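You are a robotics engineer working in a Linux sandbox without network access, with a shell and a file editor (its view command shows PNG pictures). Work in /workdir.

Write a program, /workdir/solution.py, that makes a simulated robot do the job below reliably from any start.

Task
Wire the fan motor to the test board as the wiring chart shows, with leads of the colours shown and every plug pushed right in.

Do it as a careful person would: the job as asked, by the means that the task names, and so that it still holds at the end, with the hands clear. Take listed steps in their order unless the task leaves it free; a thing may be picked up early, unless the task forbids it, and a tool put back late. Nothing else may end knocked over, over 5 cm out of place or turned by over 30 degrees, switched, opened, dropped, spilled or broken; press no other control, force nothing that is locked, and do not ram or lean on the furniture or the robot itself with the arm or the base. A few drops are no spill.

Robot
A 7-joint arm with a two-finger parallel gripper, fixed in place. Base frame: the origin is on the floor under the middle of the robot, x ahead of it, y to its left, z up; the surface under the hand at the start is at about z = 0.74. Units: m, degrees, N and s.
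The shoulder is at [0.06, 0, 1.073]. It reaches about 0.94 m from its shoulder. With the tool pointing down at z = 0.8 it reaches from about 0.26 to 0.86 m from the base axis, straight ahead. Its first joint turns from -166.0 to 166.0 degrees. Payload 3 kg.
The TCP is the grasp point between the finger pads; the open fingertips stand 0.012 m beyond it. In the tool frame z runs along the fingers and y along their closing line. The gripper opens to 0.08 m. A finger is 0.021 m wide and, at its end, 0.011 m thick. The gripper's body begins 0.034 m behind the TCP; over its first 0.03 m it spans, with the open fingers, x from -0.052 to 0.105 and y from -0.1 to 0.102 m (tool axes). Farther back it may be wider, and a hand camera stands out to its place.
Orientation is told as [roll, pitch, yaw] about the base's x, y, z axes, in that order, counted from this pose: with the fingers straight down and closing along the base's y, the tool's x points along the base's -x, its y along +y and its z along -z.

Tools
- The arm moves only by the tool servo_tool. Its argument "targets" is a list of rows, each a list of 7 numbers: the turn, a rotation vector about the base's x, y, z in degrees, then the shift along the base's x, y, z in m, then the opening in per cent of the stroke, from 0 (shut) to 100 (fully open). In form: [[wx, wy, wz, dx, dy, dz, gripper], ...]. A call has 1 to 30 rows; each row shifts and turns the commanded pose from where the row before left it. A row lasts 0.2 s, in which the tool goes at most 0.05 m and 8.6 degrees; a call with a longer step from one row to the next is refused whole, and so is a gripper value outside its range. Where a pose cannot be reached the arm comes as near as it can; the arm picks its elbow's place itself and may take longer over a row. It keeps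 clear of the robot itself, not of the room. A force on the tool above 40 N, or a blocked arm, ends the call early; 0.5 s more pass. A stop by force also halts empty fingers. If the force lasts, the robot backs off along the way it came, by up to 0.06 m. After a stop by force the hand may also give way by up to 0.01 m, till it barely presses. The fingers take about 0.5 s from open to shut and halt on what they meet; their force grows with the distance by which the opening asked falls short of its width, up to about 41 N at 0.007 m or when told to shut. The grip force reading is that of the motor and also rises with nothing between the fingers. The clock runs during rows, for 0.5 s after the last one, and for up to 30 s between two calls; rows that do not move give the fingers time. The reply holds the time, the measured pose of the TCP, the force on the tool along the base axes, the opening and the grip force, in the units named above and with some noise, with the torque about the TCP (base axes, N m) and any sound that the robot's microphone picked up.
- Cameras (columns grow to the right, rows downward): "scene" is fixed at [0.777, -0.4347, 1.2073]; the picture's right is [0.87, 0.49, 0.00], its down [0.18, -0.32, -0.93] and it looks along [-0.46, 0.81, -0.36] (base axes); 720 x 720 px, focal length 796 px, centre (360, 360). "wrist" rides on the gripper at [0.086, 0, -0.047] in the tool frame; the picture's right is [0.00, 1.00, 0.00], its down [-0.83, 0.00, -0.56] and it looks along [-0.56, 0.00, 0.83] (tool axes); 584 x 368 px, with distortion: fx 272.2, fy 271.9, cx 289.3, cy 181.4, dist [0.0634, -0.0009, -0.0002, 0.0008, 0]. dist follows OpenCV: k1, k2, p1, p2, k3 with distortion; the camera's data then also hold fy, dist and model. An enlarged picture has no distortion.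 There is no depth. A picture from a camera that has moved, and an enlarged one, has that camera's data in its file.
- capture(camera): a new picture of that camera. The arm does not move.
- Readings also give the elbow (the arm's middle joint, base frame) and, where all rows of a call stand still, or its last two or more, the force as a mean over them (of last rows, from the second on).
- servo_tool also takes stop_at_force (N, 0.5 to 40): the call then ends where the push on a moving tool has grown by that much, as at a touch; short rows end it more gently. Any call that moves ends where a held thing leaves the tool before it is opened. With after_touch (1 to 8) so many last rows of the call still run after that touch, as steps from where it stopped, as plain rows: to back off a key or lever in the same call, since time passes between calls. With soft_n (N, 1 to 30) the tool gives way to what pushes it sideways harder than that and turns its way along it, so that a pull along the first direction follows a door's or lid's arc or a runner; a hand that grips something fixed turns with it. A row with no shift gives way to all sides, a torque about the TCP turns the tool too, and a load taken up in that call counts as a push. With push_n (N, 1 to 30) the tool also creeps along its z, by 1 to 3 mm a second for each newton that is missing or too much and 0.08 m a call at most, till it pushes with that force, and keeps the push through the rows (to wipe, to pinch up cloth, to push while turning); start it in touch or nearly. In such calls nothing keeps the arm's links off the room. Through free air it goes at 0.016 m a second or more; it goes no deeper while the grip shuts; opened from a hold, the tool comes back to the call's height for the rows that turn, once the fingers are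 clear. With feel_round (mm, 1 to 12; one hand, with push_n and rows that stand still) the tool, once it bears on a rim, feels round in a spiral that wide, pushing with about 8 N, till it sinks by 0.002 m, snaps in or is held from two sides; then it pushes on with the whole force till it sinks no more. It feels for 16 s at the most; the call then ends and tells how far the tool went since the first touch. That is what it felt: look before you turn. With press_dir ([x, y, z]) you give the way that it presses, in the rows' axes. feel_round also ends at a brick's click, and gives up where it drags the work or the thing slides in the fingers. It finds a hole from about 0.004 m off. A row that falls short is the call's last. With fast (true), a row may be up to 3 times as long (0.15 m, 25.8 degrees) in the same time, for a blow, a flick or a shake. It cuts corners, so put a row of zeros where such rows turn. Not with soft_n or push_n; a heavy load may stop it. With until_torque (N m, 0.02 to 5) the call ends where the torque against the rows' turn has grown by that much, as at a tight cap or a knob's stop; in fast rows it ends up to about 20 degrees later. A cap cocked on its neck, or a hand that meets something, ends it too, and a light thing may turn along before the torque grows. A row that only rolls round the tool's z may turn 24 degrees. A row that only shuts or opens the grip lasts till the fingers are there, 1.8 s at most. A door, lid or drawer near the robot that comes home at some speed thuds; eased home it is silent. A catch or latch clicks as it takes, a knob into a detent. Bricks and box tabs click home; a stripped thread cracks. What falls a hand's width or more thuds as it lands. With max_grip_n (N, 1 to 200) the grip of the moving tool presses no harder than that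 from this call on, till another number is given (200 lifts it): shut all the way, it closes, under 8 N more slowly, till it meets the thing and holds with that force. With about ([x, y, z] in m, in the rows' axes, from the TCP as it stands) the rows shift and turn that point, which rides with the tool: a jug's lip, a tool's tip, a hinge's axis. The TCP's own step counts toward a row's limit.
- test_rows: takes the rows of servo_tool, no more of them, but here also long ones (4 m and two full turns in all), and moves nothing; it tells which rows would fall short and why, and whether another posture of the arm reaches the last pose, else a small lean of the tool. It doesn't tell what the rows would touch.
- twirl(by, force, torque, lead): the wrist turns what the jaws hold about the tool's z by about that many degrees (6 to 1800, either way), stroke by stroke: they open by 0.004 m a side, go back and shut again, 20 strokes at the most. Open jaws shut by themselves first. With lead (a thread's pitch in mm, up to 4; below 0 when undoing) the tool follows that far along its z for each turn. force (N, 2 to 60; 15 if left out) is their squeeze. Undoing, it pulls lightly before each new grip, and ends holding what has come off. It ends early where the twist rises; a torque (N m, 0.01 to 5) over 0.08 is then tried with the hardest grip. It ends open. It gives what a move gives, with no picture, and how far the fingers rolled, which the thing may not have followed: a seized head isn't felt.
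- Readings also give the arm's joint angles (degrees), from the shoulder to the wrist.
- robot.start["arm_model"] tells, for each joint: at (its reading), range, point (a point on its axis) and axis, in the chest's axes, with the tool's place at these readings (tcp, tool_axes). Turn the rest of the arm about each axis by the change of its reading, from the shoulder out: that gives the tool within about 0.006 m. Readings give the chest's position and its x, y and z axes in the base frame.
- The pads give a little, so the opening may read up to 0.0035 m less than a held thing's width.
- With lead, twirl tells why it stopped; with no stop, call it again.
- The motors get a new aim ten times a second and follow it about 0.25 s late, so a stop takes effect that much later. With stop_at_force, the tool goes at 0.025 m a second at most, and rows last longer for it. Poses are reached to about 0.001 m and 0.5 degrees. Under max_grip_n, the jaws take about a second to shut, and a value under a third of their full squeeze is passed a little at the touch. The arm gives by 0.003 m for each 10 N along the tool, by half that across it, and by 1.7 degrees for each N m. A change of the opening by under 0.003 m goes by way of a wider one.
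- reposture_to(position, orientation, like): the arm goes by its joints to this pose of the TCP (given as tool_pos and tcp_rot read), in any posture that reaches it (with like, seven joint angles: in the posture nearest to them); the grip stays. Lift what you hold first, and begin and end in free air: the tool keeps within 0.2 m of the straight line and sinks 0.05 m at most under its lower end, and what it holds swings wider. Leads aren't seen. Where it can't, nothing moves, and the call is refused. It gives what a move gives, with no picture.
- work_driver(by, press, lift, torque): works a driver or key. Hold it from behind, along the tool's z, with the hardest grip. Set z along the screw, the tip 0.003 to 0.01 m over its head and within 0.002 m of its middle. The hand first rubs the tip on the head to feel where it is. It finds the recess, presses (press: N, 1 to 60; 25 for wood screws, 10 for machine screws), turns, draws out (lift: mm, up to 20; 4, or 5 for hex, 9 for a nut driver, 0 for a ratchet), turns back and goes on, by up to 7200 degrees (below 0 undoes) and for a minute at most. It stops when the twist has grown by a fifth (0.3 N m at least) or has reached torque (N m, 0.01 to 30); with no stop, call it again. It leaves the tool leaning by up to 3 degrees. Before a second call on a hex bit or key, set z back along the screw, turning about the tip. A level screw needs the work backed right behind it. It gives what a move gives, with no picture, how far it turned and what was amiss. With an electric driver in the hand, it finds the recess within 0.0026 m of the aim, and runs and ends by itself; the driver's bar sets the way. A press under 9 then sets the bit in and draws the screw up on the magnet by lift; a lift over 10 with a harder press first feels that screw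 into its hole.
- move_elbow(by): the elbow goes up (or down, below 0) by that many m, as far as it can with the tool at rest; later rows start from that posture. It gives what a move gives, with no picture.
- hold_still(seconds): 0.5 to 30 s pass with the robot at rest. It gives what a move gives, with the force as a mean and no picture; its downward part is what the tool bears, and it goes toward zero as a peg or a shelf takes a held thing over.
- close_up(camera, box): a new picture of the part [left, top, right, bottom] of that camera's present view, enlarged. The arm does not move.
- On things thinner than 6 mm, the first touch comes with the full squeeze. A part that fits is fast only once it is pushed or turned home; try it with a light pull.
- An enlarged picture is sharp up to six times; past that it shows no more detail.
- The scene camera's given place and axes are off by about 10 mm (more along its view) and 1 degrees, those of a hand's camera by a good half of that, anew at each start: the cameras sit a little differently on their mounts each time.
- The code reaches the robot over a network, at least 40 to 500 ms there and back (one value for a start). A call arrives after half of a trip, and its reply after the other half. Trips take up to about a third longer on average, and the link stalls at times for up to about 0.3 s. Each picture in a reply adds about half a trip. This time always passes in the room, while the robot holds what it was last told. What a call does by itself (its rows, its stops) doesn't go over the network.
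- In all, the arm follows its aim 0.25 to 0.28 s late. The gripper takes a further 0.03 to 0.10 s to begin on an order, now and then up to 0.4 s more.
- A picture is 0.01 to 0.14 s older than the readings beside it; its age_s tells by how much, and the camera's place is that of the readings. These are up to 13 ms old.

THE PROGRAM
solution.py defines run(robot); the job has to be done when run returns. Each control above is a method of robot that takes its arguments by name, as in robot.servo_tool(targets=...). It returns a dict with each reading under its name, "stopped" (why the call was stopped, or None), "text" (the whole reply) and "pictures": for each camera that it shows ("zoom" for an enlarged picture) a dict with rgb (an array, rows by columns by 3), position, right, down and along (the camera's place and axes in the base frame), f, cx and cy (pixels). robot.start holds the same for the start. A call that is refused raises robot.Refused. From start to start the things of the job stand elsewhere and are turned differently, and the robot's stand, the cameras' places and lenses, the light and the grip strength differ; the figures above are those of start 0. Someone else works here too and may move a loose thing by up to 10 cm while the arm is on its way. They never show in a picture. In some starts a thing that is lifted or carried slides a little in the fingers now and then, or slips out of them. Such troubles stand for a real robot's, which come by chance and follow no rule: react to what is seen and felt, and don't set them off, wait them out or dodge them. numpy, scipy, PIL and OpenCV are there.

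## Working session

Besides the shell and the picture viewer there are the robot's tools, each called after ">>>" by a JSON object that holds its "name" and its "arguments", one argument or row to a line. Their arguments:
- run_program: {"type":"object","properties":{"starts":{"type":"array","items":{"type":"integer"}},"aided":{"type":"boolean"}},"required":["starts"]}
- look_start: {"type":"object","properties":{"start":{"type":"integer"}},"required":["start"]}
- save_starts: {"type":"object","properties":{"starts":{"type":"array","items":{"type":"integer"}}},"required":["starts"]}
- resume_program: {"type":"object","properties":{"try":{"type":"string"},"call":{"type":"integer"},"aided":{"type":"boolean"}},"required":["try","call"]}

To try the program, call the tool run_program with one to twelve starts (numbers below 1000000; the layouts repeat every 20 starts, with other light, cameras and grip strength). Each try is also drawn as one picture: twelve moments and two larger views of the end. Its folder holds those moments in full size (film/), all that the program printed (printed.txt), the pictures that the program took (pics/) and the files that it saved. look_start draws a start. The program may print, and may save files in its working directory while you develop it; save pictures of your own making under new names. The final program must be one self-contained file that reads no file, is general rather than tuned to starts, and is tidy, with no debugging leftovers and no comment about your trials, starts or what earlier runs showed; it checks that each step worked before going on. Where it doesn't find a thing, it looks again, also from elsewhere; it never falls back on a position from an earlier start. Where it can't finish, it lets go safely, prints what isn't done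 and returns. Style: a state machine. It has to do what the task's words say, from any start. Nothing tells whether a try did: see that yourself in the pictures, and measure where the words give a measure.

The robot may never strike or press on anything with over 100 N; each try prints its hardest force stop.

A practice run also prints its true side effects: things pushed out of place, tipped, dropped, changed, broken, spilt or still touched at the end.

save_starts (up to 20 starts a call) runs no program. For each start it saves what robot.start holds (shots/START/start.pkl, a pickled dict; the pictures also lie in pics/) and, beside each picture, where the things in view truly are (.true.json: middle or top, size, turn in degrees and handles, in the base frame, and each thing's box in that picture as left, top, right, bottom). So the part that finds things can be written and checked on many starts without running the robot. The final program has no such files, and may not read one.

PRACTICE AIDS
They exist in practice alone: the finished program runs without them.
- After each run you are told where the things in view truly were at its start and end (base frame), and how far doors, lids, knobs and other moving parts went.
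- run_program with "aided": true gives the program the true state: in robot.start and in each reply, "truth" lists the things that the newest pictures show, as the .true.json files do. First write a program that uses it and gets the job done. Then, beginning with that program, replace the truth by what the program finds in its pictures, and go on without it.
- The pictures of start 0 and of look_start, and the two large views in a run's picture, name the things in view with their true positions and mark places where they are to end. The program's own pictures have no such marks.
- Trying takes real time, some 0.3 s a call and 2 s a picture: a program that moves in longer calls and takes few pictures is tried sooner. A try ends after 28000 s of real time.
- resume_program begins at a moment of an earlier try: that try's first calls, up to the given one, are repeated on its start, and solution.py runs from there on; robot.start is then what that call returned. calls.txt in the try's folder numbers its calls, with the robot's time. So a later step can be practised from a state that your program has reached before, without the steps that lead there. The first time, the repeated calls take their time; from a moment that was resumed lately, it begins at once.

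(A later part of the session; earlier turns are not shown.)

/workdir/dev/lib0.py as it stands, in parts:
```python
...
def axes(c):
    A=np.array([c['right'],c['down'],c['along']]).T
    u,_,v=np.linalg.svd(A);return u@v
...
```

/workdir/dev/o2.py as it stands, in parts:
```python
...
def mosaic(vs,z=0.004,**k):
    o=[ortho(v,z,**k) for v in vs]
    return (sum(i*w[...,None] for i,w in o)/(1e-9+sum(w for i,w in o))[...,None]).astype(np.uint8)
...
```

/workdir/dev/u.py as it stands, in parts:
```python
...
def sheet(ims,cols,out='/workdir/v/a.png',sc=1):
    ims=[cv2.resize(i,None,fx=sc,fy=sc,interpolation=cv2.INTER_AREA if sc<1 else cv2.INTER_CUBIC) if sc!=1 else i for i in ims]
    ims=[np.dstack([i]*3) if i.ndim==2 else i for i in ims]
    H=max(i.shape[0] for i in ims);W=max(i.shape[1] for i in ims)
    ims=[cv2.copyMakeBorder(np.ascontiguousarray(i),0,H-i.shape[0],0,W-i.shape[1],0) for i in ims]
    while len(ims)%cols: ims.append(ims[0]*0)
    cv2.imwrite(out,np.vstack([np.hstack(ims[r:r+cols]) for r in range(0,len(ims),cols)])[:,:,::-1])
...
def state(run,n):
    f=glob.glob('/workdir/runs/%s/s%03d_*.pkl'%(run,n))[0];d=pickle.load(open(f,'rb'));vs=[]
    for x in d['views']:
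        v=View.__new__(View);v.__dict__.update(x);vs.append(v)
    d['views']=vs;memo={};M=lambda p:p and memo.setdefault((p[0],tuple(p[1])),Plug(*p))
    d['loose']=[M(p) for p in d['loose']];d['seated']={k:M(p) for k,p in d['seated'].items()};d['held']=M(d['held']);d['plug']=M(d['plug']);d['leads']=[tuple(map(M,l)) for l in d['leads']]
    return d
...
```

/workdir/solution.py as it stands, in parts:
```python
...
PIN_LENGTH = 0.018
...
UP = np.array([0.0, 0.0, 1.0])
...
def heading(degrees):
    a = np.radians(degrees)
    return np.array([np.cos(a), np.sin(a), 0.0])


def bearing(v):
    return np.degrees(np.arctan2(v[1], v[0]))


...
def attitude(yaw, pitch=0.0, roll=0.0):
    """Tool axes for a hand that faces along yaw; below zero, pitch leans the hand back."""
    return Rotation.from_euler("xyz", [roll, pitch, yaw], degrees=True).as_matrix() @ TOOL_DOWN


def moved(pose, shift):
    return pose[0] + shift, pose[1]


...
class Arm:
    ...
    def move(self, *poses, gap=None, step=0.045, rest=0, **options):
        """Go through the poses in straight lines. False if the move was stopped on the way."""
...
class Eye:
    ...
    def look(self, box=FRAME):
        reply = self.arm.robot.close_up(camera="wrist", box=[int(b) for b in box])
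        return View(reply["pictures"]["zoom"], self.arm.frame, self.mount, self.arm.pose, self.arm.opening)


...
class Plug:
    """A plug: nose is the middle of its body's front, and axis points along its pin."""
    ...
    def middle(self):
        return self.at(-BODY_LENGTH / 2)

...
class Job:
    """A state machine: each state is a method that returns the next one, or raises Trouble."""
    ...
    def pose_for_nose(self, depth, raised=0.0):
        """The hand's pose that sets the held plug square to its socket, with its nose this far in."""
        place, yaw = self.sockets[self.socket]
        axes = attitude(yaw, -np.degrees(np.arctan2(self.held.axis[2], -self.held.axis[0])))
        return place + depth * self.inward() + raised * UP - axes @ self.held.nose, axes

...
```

View /workdir/start0/pics/000_scene.png

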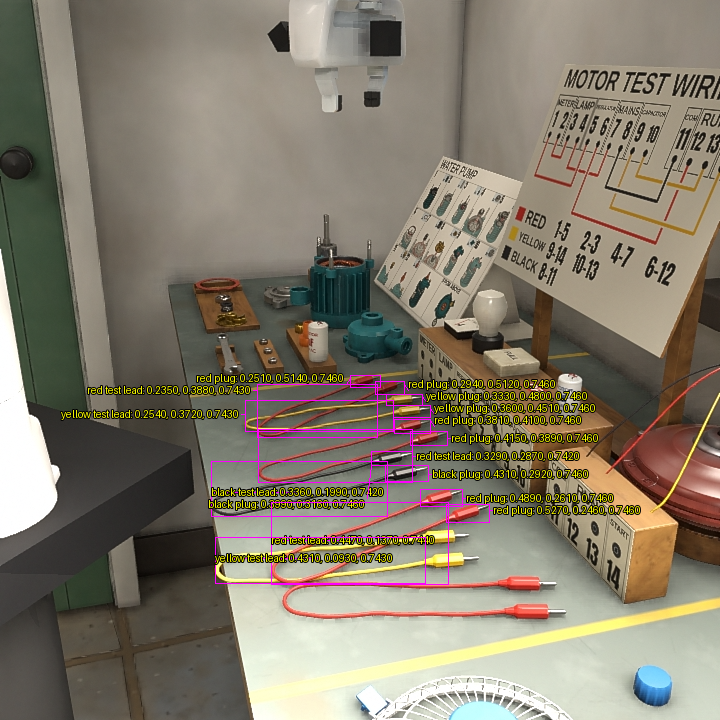

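```bash
cd /workdir; ls runs/011_start101 | head -20; ls runs/011_start101/film; cat dev/o2.py; python3 dev/sm.py -b runs/011_start10[0-9] | cut -c1-220
```

```text
calls.txt
film
film.png
log.txt
pics
printed.txt
s002_read_chart.pkl
s003_find_neighbours.pkl
s004_survey.pkl
s006_approach.pkl
s010_insert.pkl
s013_survey.pkl
s015_approach.pkl
s019_insert.pkl
s022_survey.pkl
s024_approach.pkl
s028_insert.pkl
s031_survey.pkl
s033_approach.pkl
s037_insert.pkl
00_0s.png
01_34s.png
02_73s.png
03_110s.png
04_174s.png
05_219s.png
06_309s.png
07_382s.png
08_527s.png
09_749s.png
10_833s.png
11_955s.png
from u import *
def ortho(v,z,x0=0.03,x1=-0.36,y0=0.22,y1=-0.76,s=0.00125):
    H=v.homography(np.array([x0,y0,z]),np.array([0,-s,0]),np.array([-s,0,0]))
    n=(int((y0-y1)/s),int((x0-x1)/s))
    im=cv2.warpPerspective(v.rgb,H,n,flags=cv2.INTER_LINEAR|cv2.WARP_INVERSE_MAP)
    ok=np.ones(v.rgb.shape[:2],np.uint8);ok[275:]=0
    m=cv2.warpPerspective(ok,H,n,flags=cv2.INTER_NEAREST|cv2.WARP_INVERSE_MAP)
    Y=y0-s*np.arange(n[0])[None];X=x0-s*np.arange(n[1])[:,None]
    w=m/(1e-3+(Y-v.position[1])**2+0*X)**4
    return im,w
def mosaic(vs,z=0.004,**k):
    o=[ortho(v,z,**k) for v in vs]
    return (sum(i*w[...,None] for i,w in o)/(1e-9+sum(w for i,w in o))[...,None]).astype(np.uint8)
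if __name__=='__main__':
  ims=[]
  for r in ['008_start%d'%i for i in range(12,20)]:
    im=mosaic(data('../runs/'+r)['views'][:7])
    cv2.putText(im,r,(3,14),0,.5,(255,0,255),1);ims.append(im)
  sheet(ims,2)
##### runs/011_start100 == 125 withdraw t=1588 real=2393 35
32  black [-123 -227 6] yaw 3 -> 11 cost 0.57 gap 0.024 [0 -6 3] [-126.8 -227.6 17.2] entry [-1 0 11] d-16.3 d-1.0F d-1.0S
50  yellow [-30 -63 6] yaw 11 -> 14 cost 3.15 gap 0.016 [0 -6 11] [-70.7 -71.2 13.4] entry [-1 0 11] draw clear 3.15
56  yellow [-77 -60 6] yaw 14 -> 14 cost 0.00 gap 0.024 [0 -6 14] [-79.8 -60.3 14 ] entry [-1 0 14] d-16.4 d-1.3F d-1.3S
65  red [-72 -154 6] yaw 35 -> 2 cost 0.21 gap 0.027 [0 -6 27] [-74.8 -156.3 14 ] entry [-1 -1 14] d-15.7 d-0.4F d-0.4S
74  red [-72 -154 6] yaw 35 -> 2 cost 0.21 gap 0.027 [0 -6 27] [-74.8 -156.3 14 ] entry [-1 -1 14] | NOPLUG.
END 7 2r0.8(-0.8) 8b0.2(-0.1) 9y0.9(-0.6) 10y0.9(-0.9) 11b0.3(-0.8) 13y0.8(-1.2) 14y0.8(-0.8) | Not done: the red lead from socket 1 to socket 5. | Not done: the red lead from socket 2 to socket 3. | Not done: the red le
##### runs/011_start101 == 137 withdraw t=947 real=1558 16
14  red [-101 -367 6] yaw -25 -> 4 cost 0.01 gap 0.024 [0 -6 -25] [-103.7 -365.9 14 ] entry [-1 1 14] d-16.1 d-0.4F d-0.5S
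77  red [-48 -511 6] yaw -1 -> 12 cost 0.99 gap 0.027 [0 -11 7] [-51.9 -511.1 14.8] entry [-3 0 14] d-19.1 d-2.4F d-2.4S
86  red [-47 -550 6] yaw -2 -> 6 cost 0.17 gap 0.024 [0 -11 -2] [-51.3 -550.3 14.8] entry [-3 0 14] d-15.3 d0.4F d0.4S
104  yellow [-63 -41 6] yaw 4 -> 14 cost 1.28 gap 0.024 [0 -6 4] [-66.7 -41 14 ] entry [8 -3 14] d-17.2 d-0.4F d-0.4S
113  red [-141 -29 6] yaw -26 -> 3 cost 0.24 gap 0.027 [0 -6 -34] [-144.4 -27.8 14 ] entry [-1 1 14] d-17.3 d-1.0F d-1.1S
122  red [-111 17 6] yaw 17 -> 2 cost 3.26 gap 0.016 [0 -6 25] [-165.2 -1.7 13.4] entry [-1 0 11] draw clear 3.25
128  red [-159 4 6] yaw 32 -> 2 cost 1.63 gap 0.024 [0 -6 32] [-162 1.8 14 ] entry [-1 -1 14] plug in 1.6 d-17.1 d-0.3F d-0.4S
END 14 1r0.9(0.1) 2r0.9(-0.8) 3r0.9(-1.0) 4r0.9(-1.1) 5r0.9(-1.0) 6r0.9(-0.7) 7r0.9(-0.7) 8b0.2(-0.1) 9y0.9(-0.7) 10y0.8(-0.9) 11b0.3(-4.2) 12r0.9(-0.6) 13y0.8(-0.2) 14y0.7(-0.6)
##### runs/011_start102 == 361 withdraw t=3330 real=5610 62
5  yellow [-164 -439 6] yaw 2 -> 13 cost 0.00 gap 0.024 [0 -6 2] [-167.1 -438.7 14 ] entry [-1 0 14] d-17.0 d-0.8F d-0.8S
50  red [-50 -156 6] yaw -2 -> 4 cost 0.00 gap 0.024 [0 -6 -2] [-53.1 -155.8 14 ] entry [-1 0 14] d-15.4 d0.1F d0.1S
95  red [-80 -525 6] yaw 20 -> 12 cost 0.33 gap 0.024 [0 -6 20] [-83.1 -526.5 14 ] entry [-4 -2 14] d-6.5 d-3.8 d-3.0 d-8.0 | did not go home in socket 12. | The plug has come out of socket 11.
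104  black [-14 -412 45] yaw -1 -> 11 cost 2.76 gap 0.024 [0 -7 -1] [-17.8 -412 52.8] entry [-2 9 14] | the lead caught on something.
111  black [-148 -496 22] yaw -1 -> 11 cost 1.28 gap 0.017 [0 -3 -1] [-150.6 -496.2 29.5] entry [5 -6 14] d-15.4 d-1.6F d-0.6S
129  red [-68 -474 6] yaw -36 -> 6 cost 3.57 gap 0.016 [0 -6 -12] [-143.1 -427.2 13.4] entry [-1 0 5] draw clear 3.45
135  red [-67 -473 6] yaw -40 -> 6 cost 4.20 gap 0.016 [0 -6 -20] [-127.3 -430.8 13.4] entry [-16 -7 5] draw clear 3.35
141  red [-105 -451 6] yaw -29 -> 6 cost 2.37 gap 0.027 [0 -6 -21] [-108.4 -449.3 14 ] entry [-29 11 14] | not down round the lead.
154  red [-106 -324 6] yaw 22 -> 5 cost 3.90 gap 0.012 [0 -6 22] [-145 -339.6 13.4] entry [1 10 11] draw clear 3.15 | not down round the lead.
158  red [-106 -324 6] yaw 22 -> 5 cost 4.94 gap 0.012 [0 -6 14] [-191.3 -352.5 13.4] entry [-3 -29 6] draw clear 3.45
164  red [-107 -352 6] yaw 16 -> 5 cost 3.71 gap 0.016 [0 -6 16] [-193.5 -373.9 13.4] entry [0 -3 8] draw clear 3.45
170  red [-106 -326 6] yaw 24 -> 5 cost 5.61 gap 0.016 [0 -11 16] [-192.5 -354.6 14.1] entry [-4 -1 6] draw clear 5.050000000000001
176  red [-107 -326 6] yaw 24 -> 5 cost 5.41 gap 0.016 [0 -6 20] [-145.1 -342.5 13.4] entry [4 11 10] draw clear 4.75 | not down round the lead.
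180  red [-106 -326 6] yaw 24 -> 5 cost 5.79 gap 0.009 [0 -6 16] [-160.1 -346.4 13.4] entry [9 9 7] draw clear 3.25 | not down round the lead.
184  red [-106 -348 6] yaw 15 -> 5 cost 5.36 gap 0.016 [0 -6 15] [-192.2 -371.4 13.4] entry [-3 -4 8] draw clear 5.050000000000001 | not down round the lead.
188  red [-106 -348 6] yaw 15 -> 5 cost 4.69 gap 0.009 [0 -6 11] [-146.6 -358.8 13.4] entry [-6 23 11] draw clear 3.15
194  red [-106 -326 6] yaw 21 -> 5 cost 6.24 gap 0.009 [0 -6 13] [-160.7 -344.9 13.4] entry [6 11 8] draw clear 4.85 | not down round the lead.
198  red [-107 -326 6] yaw 22 -> 5 cost 7.07 gap 0.016 [0 -6 14] [-176.6 -349.4 13.4] entry [-19 26 5] draw clear 3.35 | not down round the lead.
202  red [-107 -326 6] yaw 21 -> 5 cost 6.65 gap 0.016 [0 -6 17] [-145.7 -341.4 13.4] entry [-1 9 11] draw clear 6.35 | not down round the lead.
206  red [-103 -346 6] yaw 11 -> 5 cost 5.44 gap 0.031 [0 -16 27] [-113.5 -348.9 18.6] entry [-11 -6 11] plug in 0.7 | is no longer where it was.
209  red [-107 -326 6] yaw 22 -> 5 cost 6.97 gap 0.016 [0 -6 14] [-191.9 -353.8 13.4] entry [-4 -1 6] draw clear 6.65
215  red [-108 -327 8] yaw 22 -> 5 cost 8.38 gap 0.016 [0 -6 22] [-177.6 -350.4 13.4] entry [-17 16 5] draw clear 4.95
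221  red [-104 -344 6] yaw 7 -> 5 cost 8.22 gap 0.009 [0 -6 3] [-145.7 -348.5 13.4] entry [6 -12 8] draw clear 6.35
227  red [-106 -332 6] yaw 9 -> 5 cost 5.53 gap 0.009 [0 -11 9] [-196.6 -344.5 14.1] entry [-3 15 6] draw clear 3.45
233  red [-104 -348 6] yaw 6 -> 5 cost 5.42 gap 0.009 [0 -6 14] [-161.5 -355.7 13.4] entry [18 36 8] draw clear 3.25
239  red [-107 -332 8] yaw 13 -> 5 cost 3.95 gap 0.024 [0 -11 13] [-110.8 -332.9 17.9] entry [-26 9 12] | not down round the lead.
243  red [-182 -352 6] yaw -103 -> 5 cost 3.43 gap 0.016 [0 -6 49] [-158.5 -302.6 17.8] entry [-1 -1 14] draw clear 3.25
249  red [-178 -350 6] yaw 102 -> 5 cost 3.36 gap 0.016 [0 -6 -50] [-165.3 -387.7 13.4] entry [-1 1 14] draw clear 3.15
255  red [-178 -350 6] yaw 102 -> 5 cost 3.36 gap 0.016 [0 -6 -50] [-165.3 -387.7 13.4] entry [-1 1 14] draw clear 3.15 | NOPLUG.
257  red [-178 -350 6] yaw 90 -> 5 cost 3.53 gap 0.016 [0 -6 -38] [-160.3 -399.8 17.8] entry [0 7 14] draw clear 3.25
263  red [-107 -333 6] yaw 12 -> 5 cost 9.30 gap 0.034 [0 -16 -12] [-118 -333.6 18.6] entry [28 -27 11] plug in 2.3 | not down round the lead.
267  red [-103 -343 6] yaw 14 -> 5 cost 4.21 gap 0.019 [0 -11 22] [-191.2 -363.9 14.1] entry [3 4 8] draw clear 3.45 | not down round the lead.
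271  red [-179 -352 6] yaw 90 -> 5 cost 3.86 gap 0.016 [0 -6 -37] [-137.4 -419.3 27.5] entry [-6 5 14] draw clear 3.45
277  red [-177 -352 6] yaw 88 -> 5 cost 3.78 gap 0.017 [0 -6 88] [-177.6 -360.2 17.2] entry [0 -4 11] plug in 0.7 | closed on no plug.
282  red [-103 -343 6] yaw 14 -> 5 cost 5.24 gap 0.024 [0 -6 14] [-106.4 -344 17.2] entry [11 -13 11] plug in 1.6 | not down round the lead.
286  red [-103 -343 6] yaw 14 -> 5 cost 5.50 gap 0.016 [0 -6 14] [-159.2 -356 13.4] entry [-4 -13 10] draw clear 4.85 | not down round the lead.
290  red [-177 -351 6] yaw 88 -> 5 cost 5.12 gap 0.017 [0 -6 88] [-177.4 -360 17.2] entry [0 -1 11] plug in 2.3 | closed on no plug.
295  red [-103 -343 6] yaw 14 -> 5 cost 5.56 gap 0.019 [0 -11 22] [-191.5 -364.4 14.1] entry [2 1 6] draw clear 5.050000000000001
301  red [-181 -362 6] yaw 107 -> 5 cost 4.19 gap 0.016 [0 -6 -41] [-132.5 -428.9 28.6] entry [-3 3 14] draw clear 3.45
307  red [-105 -330 6] yaw 17 -> 5 cost 7.70 gap 0.009 [0 -11 13] [-177 -351.4 14.1] entry [-19 -4 7] draw clear 6.550000000000001 | not down round the lead.
311  red [-107 -330 12] yaw 15 -> 5 cost 3.69 gap 0.031 [0 -14 31] [-111.1 -332.1 20.7] entry [-16 -10 14] plug in 1.6 | closed on no plug.
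316  red [-104 -323 6] yaw 18 -> 5 cost 9.14 gap 0.009 [0 -11 14] [-176.1 -345.4 14.1] entry [-11 0 6] draw clear 8.15
322  red [-103 -341 6] yaw 17 -> 5 cost 5.10 gap 0.012 [0 -11 21] [-174.8 -362.6 14.1] entry [-9 -4 5] draw clear 3.35
328  red [-103 -339 6] yaw 16 -> 5 cost 6.65 gap 0.016 [0 -6 16] [-188.2 -365.3 13.4] entry [-1 0 5] draw clear 6.65
334  red [-151 -345 6] yaw 74 -> 5 cost 3.59 gap 0.016 [0 -6 -54] [-149.1 -398 13.4] entry [-2 3 12] draw clear 3.25
340  red [-196 -219 6] yaw -44 -> 5 cost 0.47 gap 0.024 [0 -6 -44] [-198.5 -216.5 17.2] entry [-1 1 11] d-2.2 d1.2S | The plug has come out of socket 12.
349  red [-196 -219 6] yaw -44 -> 5 cost 0.47 gap 0.024 [0 -6 -44] [-198.5 -216.5 17.2] entry [-1 1 11] | NOPLUG.
355  red [-139 -105 16] yaw -18 -> 12 cost 2.86 gap 0.017 [0 -10 -18] [-147.3 -102.5 24.1] entry [-5 11 14] plug in 0.7 | closed on no plug.
360  red [-139 -105 16] yaw -18 -> 12 cost 2.86 gap 0.017 [0 -10 -18] [-147.3 -102.5 24.1] entry [-5 11 14] plug in 0.7 | NOPLUG.
END 12 2r0.9(-0.5) 3r0.9(-0.5) 4r0.9(-0.5) 5r0.9(-0.7) 6r0.9(-1.4) 7r0.9(-0.6) 8b0.3(-2.2) 9y0.9(-0.1) 10y0.8(-0.6) 11b0.3(-1.6) 13y0.9(-0.0) 14y0.7(0.5) | Not done: the red lead from socket 1 to socket 5. | Not done: th
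##### runs/011_start103 == 163 withdraw t=1117 real=1798 22
41  red [-56 -325 6] yaw -15 -> 7 cost 0.00 gap 0.024 [0 -6 -15] [-59.5 -324.2 14 ] entry [-1 0 14] | not down round the lead.
54  black [-67 -284 6] yaw -1 -> 11 cost 0.23 gap 0.024 [0 -6 -1] [-70.5 -283.8 14 ] entry [-1 0 14] | is no longer where it was.
66  red [-66 -364 6] yaw -15 -> 7 cost 0.00 gap 0.024 [0 -6 -15] [-69.7 -362.9 14 ] entry [-1 0 14] d-15.9 d-0.3F d-0.3S
75  red [-50 -324 6] yaw -47 -> 4 cost 3.72 gap 0.019 [0 -11 -31] [-91.7 -282 14.1] entry [-1 1 8] draw clear 3.25
81  red [-82 -308 6] yaw -55 -> 4 cost 2.50 gap 0.034 [0 -16 -31] [-85.7 -304.3 15.4] entry [-3 2 14] d-12.3 d-7.3F d-7.3S
99  yellow [-151 -404 6] yaw -3 -> 10 cost 0.00 gap 0.024 [0 -6 -3] [-154.5 -404.2 14 ] entry [-1 0 14] d-15.9 d-0.4F d-0.4S
108  red [-130 -502 6] yaw -37 -> 12 cost 0.56 gap 0.024 [0 -6 -37] [-132.6 -499.6 17.2] entry [1 -1 11] | is no longer where it was.
111  red [-139 -546 6] yaw -12 -> 12 cost 0.00 gap 0.024 [0 -6 -12] [-142.7 -545.3 14 ] entry [-1 0 14] | is no longer where it was.
114  red [-130 -502 6] yaw -36 -> 12 cost 2.17 gap 0.024 [0 -6 -36] [-132.8 -499.5 17.2] entry [4 -3 11] plug in 1.6 d-15.8 d-1.2F d-1.2S
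141  yellow [-107 -92 6] yaw 31 -> 14 cost 1.67 gap 0.017 [0 -6 31] [-109.9 -93.6 14 ] entry [8 1 14] | the lead caught on something.
148  yellow [-133 -192 6] yaw 8 -> 14 cost 3.33 gap 0.016 [0 -6 40] [-186.7 -209.2 13.4] entry [-1 -1 11] draw clear 3.25
154  yellow [-187 -174 9] yaw 56 -> 14 cost 1.99 gap 0.017 [0 5 56] [-188.4 -175.2 17.3] entry [-9 -14 14] d-16.9 d-0.5F d-0.5S
END 14 1r0.0(0.0) 2r0.9(-0.2) 3r0.9(-0.3) 4r0.9(-0.5) 5r0.6(-1.4) 6r0.8(-0.4) 7r0.8(-0.6) 8b0.3(-2.2) 9y0.9(-0.1) 10y0.9(-0.2) 11b0.4(-0.4) 12r0.8(-0.5) 13y0.9(-0.2) 14y0.0(0.0)
##### runs/011_start104 == 245 withdraw t=2725 real=4669 47
5  yellow [-101 -444 6] yaw 8 -> 13 cost 0.00 gap 0.024 [0 -6 8] [-104.2 -445 14 ] entry [-1 0 14] d-16.1 d-0.7F d-0.8S
32  black [-112 -230 6] yaw 36 -> 8 cost 0.05 gap 0.024 [0 -6 36] [-114.3 -232.3 14 ] entry [-1 -1 14] d-14.1 d-0.4F d-0.4S
41  red [-76 -512 6] yaw 18 -> 12 cost 0.12 gap 0.024 [0 -6 18] [-79.5 -513.3 14 ] entry [-1 0 14] d-15.6 d-0.2F d-0.1S
68  red [-59 -120 6] yaw -25 -> 1 cost 0.45 gap 0.027 [0 -6 -17] [-62.2 -118.3 14 ] entry [-1 0 14] | not down round the lead.
72  red [-58 -119 6] yaw -23 -> 1 cost 1.84 gap 0.024 [0 -11 -23] [-61.6 -117.3 14.8] entry [-3 1 14] plug in 1.6 | not down round the lead.
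76  red [-57 -119 6] yaw -22 -> 1 cost 3.45 gap 0.012 [0 -6 -18] [-95.8 -103 13.4] entry [-1 0 10] draw clear 3.15 | not down round the lead.
80  red [-56 -118 6] yaw -23 -> 1 cost 3.62 gap 0.027 [0 -6 -15] [-59.4 -117.2 14 ] entry [-1 0 14] plug in 3.2 | not down round the lead.
84  red [-56 -118 6] yaw -22 -> 1 cost 4.76 gap 0.016 [0 -6 -22] [-94.7 -102.7 13.4] entry [-1 0 11] draw clear 4.75 | not down round the lead.
88  red [-54 -118 6] yaw -22 -> 1 cost 5.25 gap 0.027 [0 -6 -14] [-57.4 -116.7 14 ] entry [-1 0 14] plug in 4.800000000000001 | not down round the lead.
92  red [-54 -118 6] yaw -22 -> 1 cost 6.55 gap 0.019 [0 -6 -6] [-93.1 -103.8 13.4] entry [-1 0 11] draw clear 6.35
98  red [-99 -106 6] yaw -7 -> 1 cost 0.70 gap 0.024 [0 -6 -7] [-107.4 -104.9 14 ] entry [-1 0 14] plug in 0.7 | not down round the lead.
120  yellow [-133 -143 6] yaw 60 -> 14 cost 2.44 gap 0.017 [0 -6 60] [-134.5 -145.9 14 ] entry [1 8 14] | the lead caught on something.
127  yellow [-106 -266 6] yaw -1 -> 14 cost 3.17 gap 0.016 [0 -6 -21] [-147 -262.9 13.4] entry [-1 1 14] draw clear 3.15
133  yellow [-112 -258 6] yaw 15 -> 14 cost 2.24 gap 0.024 [0 -6 15] [-115.3 -258.6 14 ] entry [-27 -7 14] d-16.1 d-2.3F d-1.1S
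160  red [-108 -59 6] yaw 107 -> 2 cost 4.73 gap 0.020 [0 -11 -81] [-108.2 -57.7 14.8] entry [0 3 14] turn round 2.5 | not down round the lead.
164  red [-108 -60 6] yaw 107 -> 2 cost 6.26 gap 0.023 [0 -11 -81] [-108.3 -58.1 14.8] entry [0 3 14] turn round 4.1 | The plug has come out of socket 11.
170  black [-12 -412 46] yaw -1 -> 11 cost 5.04 gap 0.023 [0 -16 -41] [-76.3 -386.1 41.3] entry [-7 2 14] draw clear 3.35
176  black [-13 -411 44] yaw 0 -> 11 cost 5.61 gap 0.026 [0 -11 -44] [-82.8 -371.5 38.3] entry [-4 0 14] draw clear 3.45 | is no longer where it was.
179  black [-14 -412 44] yaw -1 -> 11 cost 3.72 gap 0.017 [0 -8 -1] [-17.9 -411.5 52.8] entry [-2 0 14] | the lead caught on something. | The plug has come out of socket 12.
186  red [-297 -343 6] yaw -162 -> 12 cost 2.86 gap 0.024 [0 -6 18] [-298.5 -343.8 17.2] entry [-1 0 11] turn round 2.5
192  red [-137 -363 10] yaw -94 -> 12 cost 2.51 gap 0.027 [0 4 -86] [-137.1 -361.1 18.3] entry [0 -7 14] d-18.3 d-8.2F d-5.2 d-4.8 d-6.3S
201  red [-183 -103 6] yaw 126 -> 3 cost 2.78 gap 0.024 [0 -6 -54] [-183.5 -102.8 14 ] entry [-1 1 14] turn round 2.5
216  red [-132 -47 6] yaw 106 -> 2 cost 2.85 gap 0.031 [0 -6 90] [-131.7 -49.9 14 ] entry [0 -1 14] | NOPLUG.
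END 12 1r0.9(0.1) 2r0.9(-0.7) 4r0.9(-0.3) 5r0.8(-0.5) 6r0.8(-0.4) 7r0.8(-0.5) 8b0.3(-1.4) 9y0.9(-0.5) 10y0.9(0.0) 12r0.9(-0.3) 13y0.9(-0.3) 14y0.8(-0.0) | Not done: the red lead from socket 2 to socket 3. | Not done: the
##### runs/011_start105 == 155 withdraw t=1723 real=2386 38
23  red [-62 -201 6] yaw -15 -> 7 cost 0.00 gap 0.024 [0 -6 -15] [-64.8 -199.9 14 ] entry [-1 0 14] | not down round the lead.
45  black [-85 -243 6] yaw 0 -> 8 cost 0.00 gap 0.024 [0 -6 -0] [-88.2 -243.2 14 ] entry [-1 0 14] d-16.6 d0.0F d-0.0S
63  red [-120 -322 6] yaw -10 -> 7 cost 0.00 gap 0.024 [0 -6 -10] [-123.3 -321.7 14 ] entry [-1 0 14] d-15.6 d-0.4F d-0.2S
72  red [-127 -362 6] yaw -9 -> 4 cost 2.55 gap 0.024 [0 -6 -9] [-130.4 -361.5 14 ] entry [21 6 14] | is no longer where it was.
75  red [-127 -362 6] yaw -9 -> 4 cost 3.25 gap 0.016 [0 -6 -17] [-183.4 -349.9 13.4] entry [-1 0 7] draw clear 3.25
108  red [-71 -537 6] yaw 10 -> 6 cost 0.00 gap 0.024 [0 -6 10] [-74.6 -537.3 14 ] entry [-1 0 14] | NOPLUG.
END 10 1r0.9(-0.1) 2r0.8(-1.0) 3r0.9(-0.8) 4r0.9(-1.0) 5r0.8(-1.2) 6r0.8(-0.8) 7r0.8(-0.9) 8b0.2(-1.6) 11b0.3(-1.3) 12r0.8(-0.7) | Not done: the yellow lead from socket 9 to socket 14. | Not done: the yellow lead from so
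##### runs/011_start106 == 175 withdraw t=1278 real=2449 23
14  red [-136 -1 6] yaw 11 -> 2 cost 1.50 gap 0.031 [0 -16 27] [-141.1 -2.3 15.4] entry [-4 -2 14] d-19.7 d-4.2F d-4.3S
32  red [-75 -199 6] yaw 16 -> 1 cost 0.00 gap 0.024 [0 -6 16] [-77.8 -199.5 14 ] entry [-1 0 14] d-16.2 d-0.3F d-0.3S
41  red [-113 -321 6] yaw -9 -> 7 cost 0.40 gap 0.024 [0 -6 -9] [-116.7 -320.9 17.2] entry [-1 0 11] | not down round the lead.
72  black [-70 -302 6] yaw -59 -> 11 cost 3.46 gap 0.034 [0 -16 -35] [-75.7 -294.3 15.4] entry [-3 2 14] plug in 0.7 d-19.2 d-13.0F d-12.9S
90  red [-52 -488 6] yaw -35 -> 6 cost 3.92 gap 0.016 [0 -6 -23] [-128.1 -440.3 13.4] entry [-9 4 5] draw clear 3.45
105  yellow [-90 -124 6] yaw 0 -> 9 cost 1.32 gap 0.024 [0 -6 -0] [-93.7 -123.8 14 ] entry [29 3 14] | is no longer where it was.
117  red [-120 -361 6] yaw -9 -> 4 cost 2.06 gap 0.017 [0 -6 -9] [-123.2 -360.5 17.2] entry [-9 -14 11] | the lead caught on something.
124  red [-149 -146 6] yaw 45 -> 4 cost 0.49 gap 0.024 [0 -6 45] [-151.3 -149 17.2] entry [-1 -1 11] d-16.8 d-0.0F d0.1S
142  yellow [-63 -134 6] yaw 73 -> 14 cost 5.99 gap 0.016 [0 -6 41] [-102.9 -212.7 13.4] entry [-18 28 5] draw clear 3.45
148  yellow [-52 -138 6] yaw 58 -> 14 cost 4.40 gap 0.016 [0 -6 34] [-110.1 -205.4 13.4] entry [-11 10 6] draw clear 3.45
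154  yellow [-49 -144 6] yaw 49 -> 14 cost 4.51 gap 0.016 [0 -11 37] [-102.5 -196 14.1] entry [-12 10 6] draw clear 3.35
160  yellow [-48 -145 6] yaw 47 -> 14 cost 5.41 gap 0.019 [0 -16 31] [-92.3 -185.6 14.8] entry [-20 6 7] draw clear 3.25
END 14 1r0.0(0.0) 2r0.9(-0.3) 3r0.9(-0.3) 4r0.9(-0.3) 5r0.9(-0.2) 6r0.9(-0.1) 7r0.9(-0.2) 8b0.0(-2.1) 9y0.9(-1.0) 10y0.9(-0.5) 11b0.1(-0.4) 12r0.9(-0.2) 13y0.8(-0.1) 14y0.0(0.0)
##### runs/011_start107 == 163 withdraw t=1138 real=2043 22
5  yellow [-61 -106 6] yaw 10 -> 9 cost 0.00 gap 0.024 [0 -6 10] [-64.5 -106.7 14 ] entry [-1 0 14] d-15.5 d-0.3F d-0.4S
14  yellow [-68 -67 6] yaw 33 -> 14 cost 0.21 gap 0.027 [0 -6 25] [-70.7 -68.6 14 ] entry [-1 -1 14] d-16.8 d-1.1F d-1.2S
23  red [-60 -28 6] yaw -5 -> 3 cost 0.00 gap 0.024 [0 -6 -5] [-63.8 -28 14 ] entry [-1 0 14] d-17.3 d-0.6F d-0.7S
59  red [-53 -327 6] yaw 8 -> 7 cost 0.24 gap 0.024 [0 -6 8] [-56.1 -327.9 14 ] entry [-1 0 14] d-17.2 d-0.6F d-0.6S
68  red [-46 -368 6] yaw 13 -> 4 cost 0.37 gap 0.027 [0 -11 5] [-49.7 -369.1 14.8] entry [-3 0 14] d-16.4 d-0.8F d-0.9S
77  red [-55 -468 6] yaw -8 -> 12 cost 0.00 gap 0.024 [0 -6 -8] [-58.3 -467.1 14 ] entry [-1 0 14] | is no longer where it was.
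89  red [-53 -469 6] yaw 1 -> 6 cost 2.30 gap 0.024 [0 -6 1] [-56.5 -469 14 ] entry [-1 0 14] plug in 1.6 | not down between the cables.
93  red [-53 -469 6] yaw 2 -> 6 cost 3.46 gap 0.016 [0 -6 -6] [-143.1 -469.8 13.4] entry [-1 0 5] draw clear 3.45
99  red [-52 -470 6] yaw 1 -> 6 cost 3.79 gap 0.016 [0 -6 -7] [-125.7 -470.6 13.4] entry [-9 1 5] draw clear 3.35
105  red [-98 -481 6] yaw 7 -> 6 cost 1.56 gap 0.017 [0 -6 7] [-101.4 -481.7 14 ] entry [-25 -3 14] | the lead caught on something.
121  yellow [-127 -441 6] yaw -10 -> 13 cost 0.00 gap 0.024 [0 -6 -10] [-130.3 -439.9 14 ] entry [-1 0 14] | is no longer where it was.
124  yellow [-128 -410 6] yaw -8 -> 10 cost 0.00 gap 0.024 [0 -6 -8] [-131 -409.3 14 ] entry [-1 0 14] | is no longer where it was.
145  black [-94 -275 6] yaw 9 -> 11 cost 0.59 gap 0.024 [0 -6 9] [-97.4 -275.1 14 ] entry [-3 9 14] d-14.6 d0.5F d0.5S
154  black [-101 -235 6] yaw 31 -> 8 cost 0.26 gap 0.024 [0 -6 31] [-103.7 -236.2 14 ] entry [-1 -1 14] d-17.4 d-1.2F d-1.3S
END 14 1r0.0(0.0) 2r0.9(-0.2) 3r0.9(-0.3) 4r0.9(-0.8) 5r0.9(-0.7) 6r0.9(-0.6) 7r0.9(0.3) 8b0.3(-1.9) 9y0.6(-0.9) 10y0.8(-3.5) 11b0.2(0.4) 12r0.8(-0.1) 13y0.8(-0.6) 14y0.7(-2.8)
##### runs/011_start108 == 135 withdraw t=915 real=1508 16
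14  red [-84 18 6] yaw -4 -> 2 cost 0.20 gap 0.027 [0 -6 -12] [-87.5 18.4 14 ] entry [-1 0 14] | not down round the lead.
27  red [-77 -167 6] yaw 9 -> 5 cost 0.00 gap 0.024 [0 -6 9] [-80.6 -167.9 14 ] entry [-1 0 14] d-17.1 d-0.5F d-0.2S
36  red [-71 -207 6] yaw 9 -> 1 cost 0.00 gap 0.024 [0 -6 9] [-73.8 -207.5 14 ] entry [-1 0 14] d-17.0 d-1.5F d-1.4S
54  red [-45 -371 6] yaw -13 -> 4 cost 0.37 gap 0.027 [0 -11 -5] [-49.3 -370.2 14.8] entry [-3 0 14] d-17.1 d-0.2F d0.1S
END 14 1r0.0(0.0) 2r0.9(-0.5) 3r0.9(-0.5) 4r0.9(-0.5) 5r0.9(-0.6) 6r0.9(-0.6) 7r0.9(-0.4) 8b0.3(-1.7) 9y0.9(-0.3) 10y0.9(-0.0) 11b0.3(-0.7) 12r0.9(-0.7) 13y0.8(-0.4) 14y0.0(0.0)
##### runs/011_start109 == 174 withdraw t=2458 real=3642 39
41  red [-122 -497 6] yaw 34 -> 12 cost 0.04 gap 0.024 [0 -6 34] [-124.6 -498.9 14 ] entry [-1 -1 14] d-16.2 d-0.2F d-0.3S
59  yellow [-176 -420 6] yaw -54 -> 13 cost 0.27 gap 0.024 [0 -6 -54] [-177.9 -417.7 14 ] entry [-1 1 14] d-17.0 d-1.7F d-1.6S
68  yellow [-135 -305 8] yaw -88 -> 10 cost 2.02 gap 0.027 [0 2 -80] [-135.4 -302.3 15.5] entry [-4 5 14] d-4.4 d-3.1 d-2.5 d-7.7 | did not go home in socket 10.
77  yellow [-153 -423 6] yaw -52 -> 10 cost 0.23 gap 0.024 [0 -6 -52] [-155.5 -420.5 14 ] entry [-1 1 14] d-16.2 d-1.9F d-1.9S
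95  red [-146 -103 6] yaw 3 -> 1 cost 0.55 gap 0.024 [0 -6 3] [-149.4 -102.8 17.2] entry [2 0 11] d-15.5 d0.2F d0.2S
104  yellow [-54 -51 6] yaw 16 -> 9 cost 1.96 gap 0.027 [0 -11 8] [-58.1 -52.2 14.8] entry [-2 -6 14] | not down round the lead.
117  yellow [-65 -12 6] yaw 14 -> 14 cost 3.43 gap 0.016 [0 -6 30] [-134.3 -35.8 13.4] entry [-1 0 6] draw clear 3.35 | is no longer where it was.
129  yellow [-65 -12 6] yaw 14 -> 14 cost 2.79 gap 0.027 [0 -6 6] [-68.1 -13 14 ] entry [-4 27 14] | NOPLUG.
END 12 1r0.9(0.4) 2r0.6(-0.2) 3r0.6(-0.2) 4r0.8(-1.3) 5r0.8(-0.2) 6r0.9(-0.9) 7r0.8(-1.1) 9y0.9(-0.7) 10y0.9(-0.8) 12r0.9(-1.1) 13y0.9(-1.2) 14y0.8(-1.4) | Not done: the black lead from socket 8 to socket 11.
```

```bash
cd /workdir; for r in 100 105 109 102 104; do ls runs/011_start$r/ | grep survey | tr '\n' ' ' | sed 's/_survey.pkl//g'; echo; done
dev/r <<'E'
from o2 import *
ims=[]
for r,n in ((100,73),(105,4),(109,137),(102,348),(104,215),(104,159)):
    try:
        d=state('011_start%d'%r,n)
    except Exception as e: print(r,n,e);continue
    im=mosaic(d['views'][:7],y0=.12,y1=-.66)
    cv2.putText(im,'%d/%d'%(r,n),(3,14),0,.5,(255,0,255),1);ims.append(im)
sheet(ims,2,sc=1.3)
E
```

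```text
s004 s013 s022 s031 s040 s049 s055 s064 s073 s075 s077 s079 s081 s083 s085 s087 s089 s091 s093 s095 s097 s099 s101 s103 s105 s107 s109 s111 s113 s115 s117 s119 s121 s123 
s004 s013 s022 s026 s035 s044 s053 s062 s071 s074 s080 s089 s098 s107 s109 s111 s113 s115 s117 s119 s121 s123 s125 s127 s129 s131 s133 s135 s137 s139 s141 s143 s145 s147 s149 s151 s153 
s004 s013 s022 s031 s040 s049 s058 s067 s076 s085 s094 s103 s107 s116 s119 s128 s130 s132 s134 s136 s138 s140 s142 s144 s146 s148 s150 s152 s154 s156 s158 s160 s162 s164 s166 s168 s170 s172 
s004 s013 s022 s031 s040 s049 s058 s067 s076 s085 s094 s103 s110 s119 s128 s134 s140 s144 s153 s157 s163 s169 s175 s179 s183 s187 s193 s197 s201 s205 s208 s214 s220 s226 s232 s238 s242 s248 s254 s256 s262 s266 s270 s276 s281 s285 s289 s294 s300 s306 s310 s315 s321 s327 s333 s339 s348 s350 s352 s354 s359 
s004 s013 s022 s031 s040 s049 s058 s067 s071 s075 s079 s083 s087 s091 s097 s101 s110 s119 s126 s132 s141 s150 s159 s163 s169 s175 s178 s185 s191 s200 s206 s215 s217 s219 s221 s223 s225 s227 s229 s231 s233 s235 s237 s239 s241 s243 
109 137 list index out of range
```

View /workdir/v/a.png

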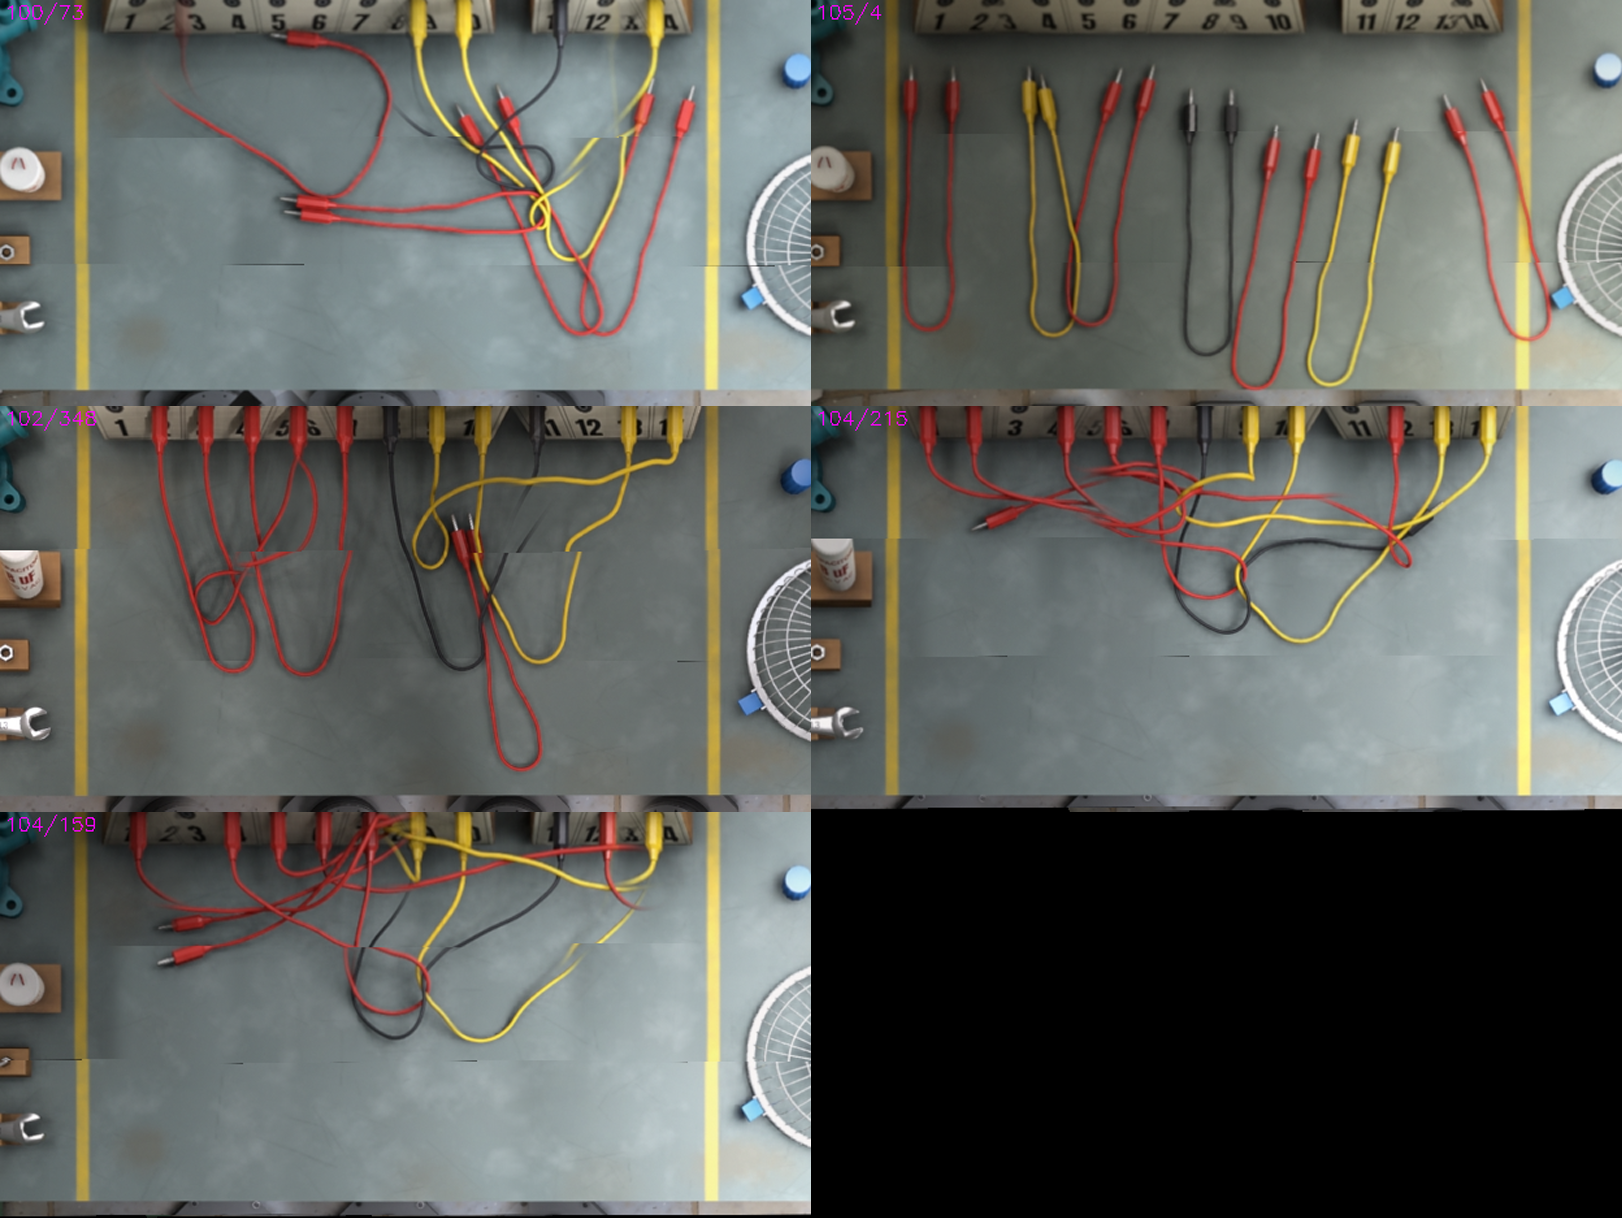

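```bash
cd /workdir; pip list 2>/dev/null | head -30; dev/r <<'E'
from o2 import *
ims=[]
for r,ns in ((100,(4,13,22,31,40,49,64,73)),(104,(4,22,40,58,67,110,119,141))):
  for n in ns:
    d=state('011_start%d'%r,n)
    im=mosaic(d['views'][:7],y0=.08,y1=-.60)
    cv2.putText(im,'%d/%d'%(r,n),(3,300),0,.5,(255,0,255),1);ims.append(im)
sheet(ims,4,sc=.85)
E
```

```text
(no output)
```

View /workdir/v/a.png

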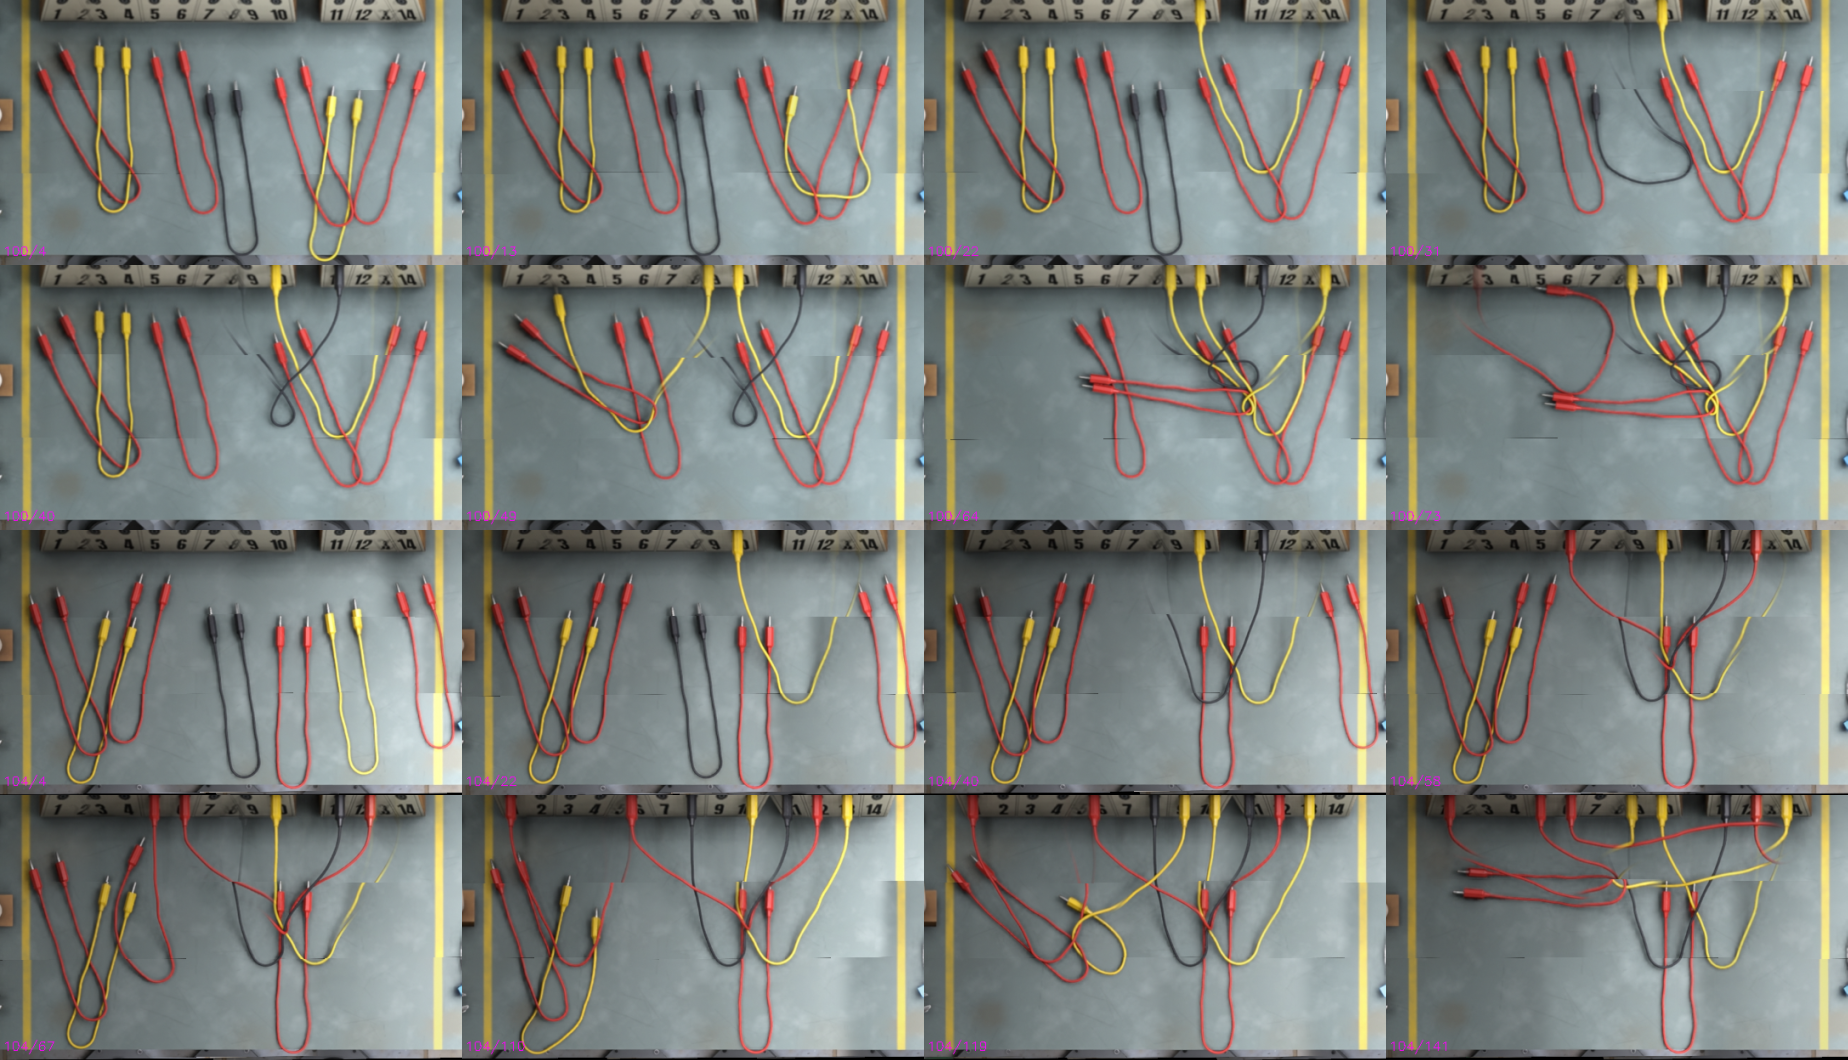

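```bash
cd /workdir; mkdir -p dev/src_011 && cp src/*.py dev/src_011/; cat > dev/exp1.py <<'E'


def _exp():
    def shot(self, tag):
        self.arm.robot.capture(camera='scene'); print('# shot', tag)
    def choose(self):
        if self.seated and len(self.seated) % 2: return choose0(self)
        self.round = getattr(self, 'round', 0) + 1
        if self.round > 2: return None
        ys = [p for p in self.loose if p.colour == 'yellow']
        p = max(ys, key=lambda p: p.middle[1]) if self.round == 1 else min([p for p in self.loose if p.colour == 'red'], key=lambda p: p.middle[1])
        lead = [l for l in self.leads if p in l]
        wires, leads = self.wires, self.leads
        self.leads = lead; self.wires = [("yellow", 9, 14)] if self.round == 1 else [("red", 1, 5)]
        r = choose0(self)
        self.socket = 9 if self.round == 1 else 5
        self.wires, self.leads = wires, leads
        return r
    choose0 = Job.choose; Job.choose = choose
    carry0 = Job.carry
    def carry(self):
        if len(self.seated) % 2: return carry0(self)
        arm = self.arm
        (x, y, z), axes = arm.aim
        yaw = bearing(-axes[:, 0]); x = min(x, -0.10)
        shot(self, 'a')
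        for pose in (moved(arm.aim, 0.03 * UP), (np.array([x, y, 0.14]), attitude(yaw, 25)), (np.array([x, y, 0.28]), attitude(yaw / 2, 25)), (np.array([x, y, 0.42]), attitude(0, 25)), (np.array([x, y, 0.56]), attitude(0, 25))):
            arm.move(pose, step=0.015, stop_at_force=5.0); shot(self, 'lift')
        self.eye.look()
        bx, by = (-0.16, -0.40) if self.round == 1 else (-0.14, -0.02)
        level = attitude(0, -6)
        top = np.array([bx + 0.08, by, 0.56])
        arm.move((top, attitude(0, 25)), step=0.02, rest=5); shot(self, 'over'); self.eye.look(); 
        arm.move((top, level), step=0.02, rest=5); shot(self, 'over')
        arm.move((top - (0, 0, 0.06), level), step=0.015, rest=1); shot(self, 'touch')
        arm.move((top - (0.08, 0, 0.13), level), step=0.015, rest=1); shot(self, 'lay')
        arm.move((top - (0.16, 0, 0.21), level), step=0.015, rest=1); shot(self, 'lay')
        over = self.pose_for_nose(-PIN_LENGTH - 0.013, 0.028)
        arm.move(((arm.aim[0] + over[0]) / 2, level), step=0.015, rest=1); shot(self, 'in')
        arm.move(over, step=0.015, stop_at_force=7.0); shot(self, 'in')
        self.leads = [tuple(p if p is self.plug or self.plug not in l else Plug(p.colour, np.array([bx, by, .006]), heading(0)) for p in l) for l in self.leads]
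        return self.insert
    Job.carry = carry
_exp()
E
cat src/*.py dev/exp1.py dev/hook.py > solution.py
```

```text
(no output)
```

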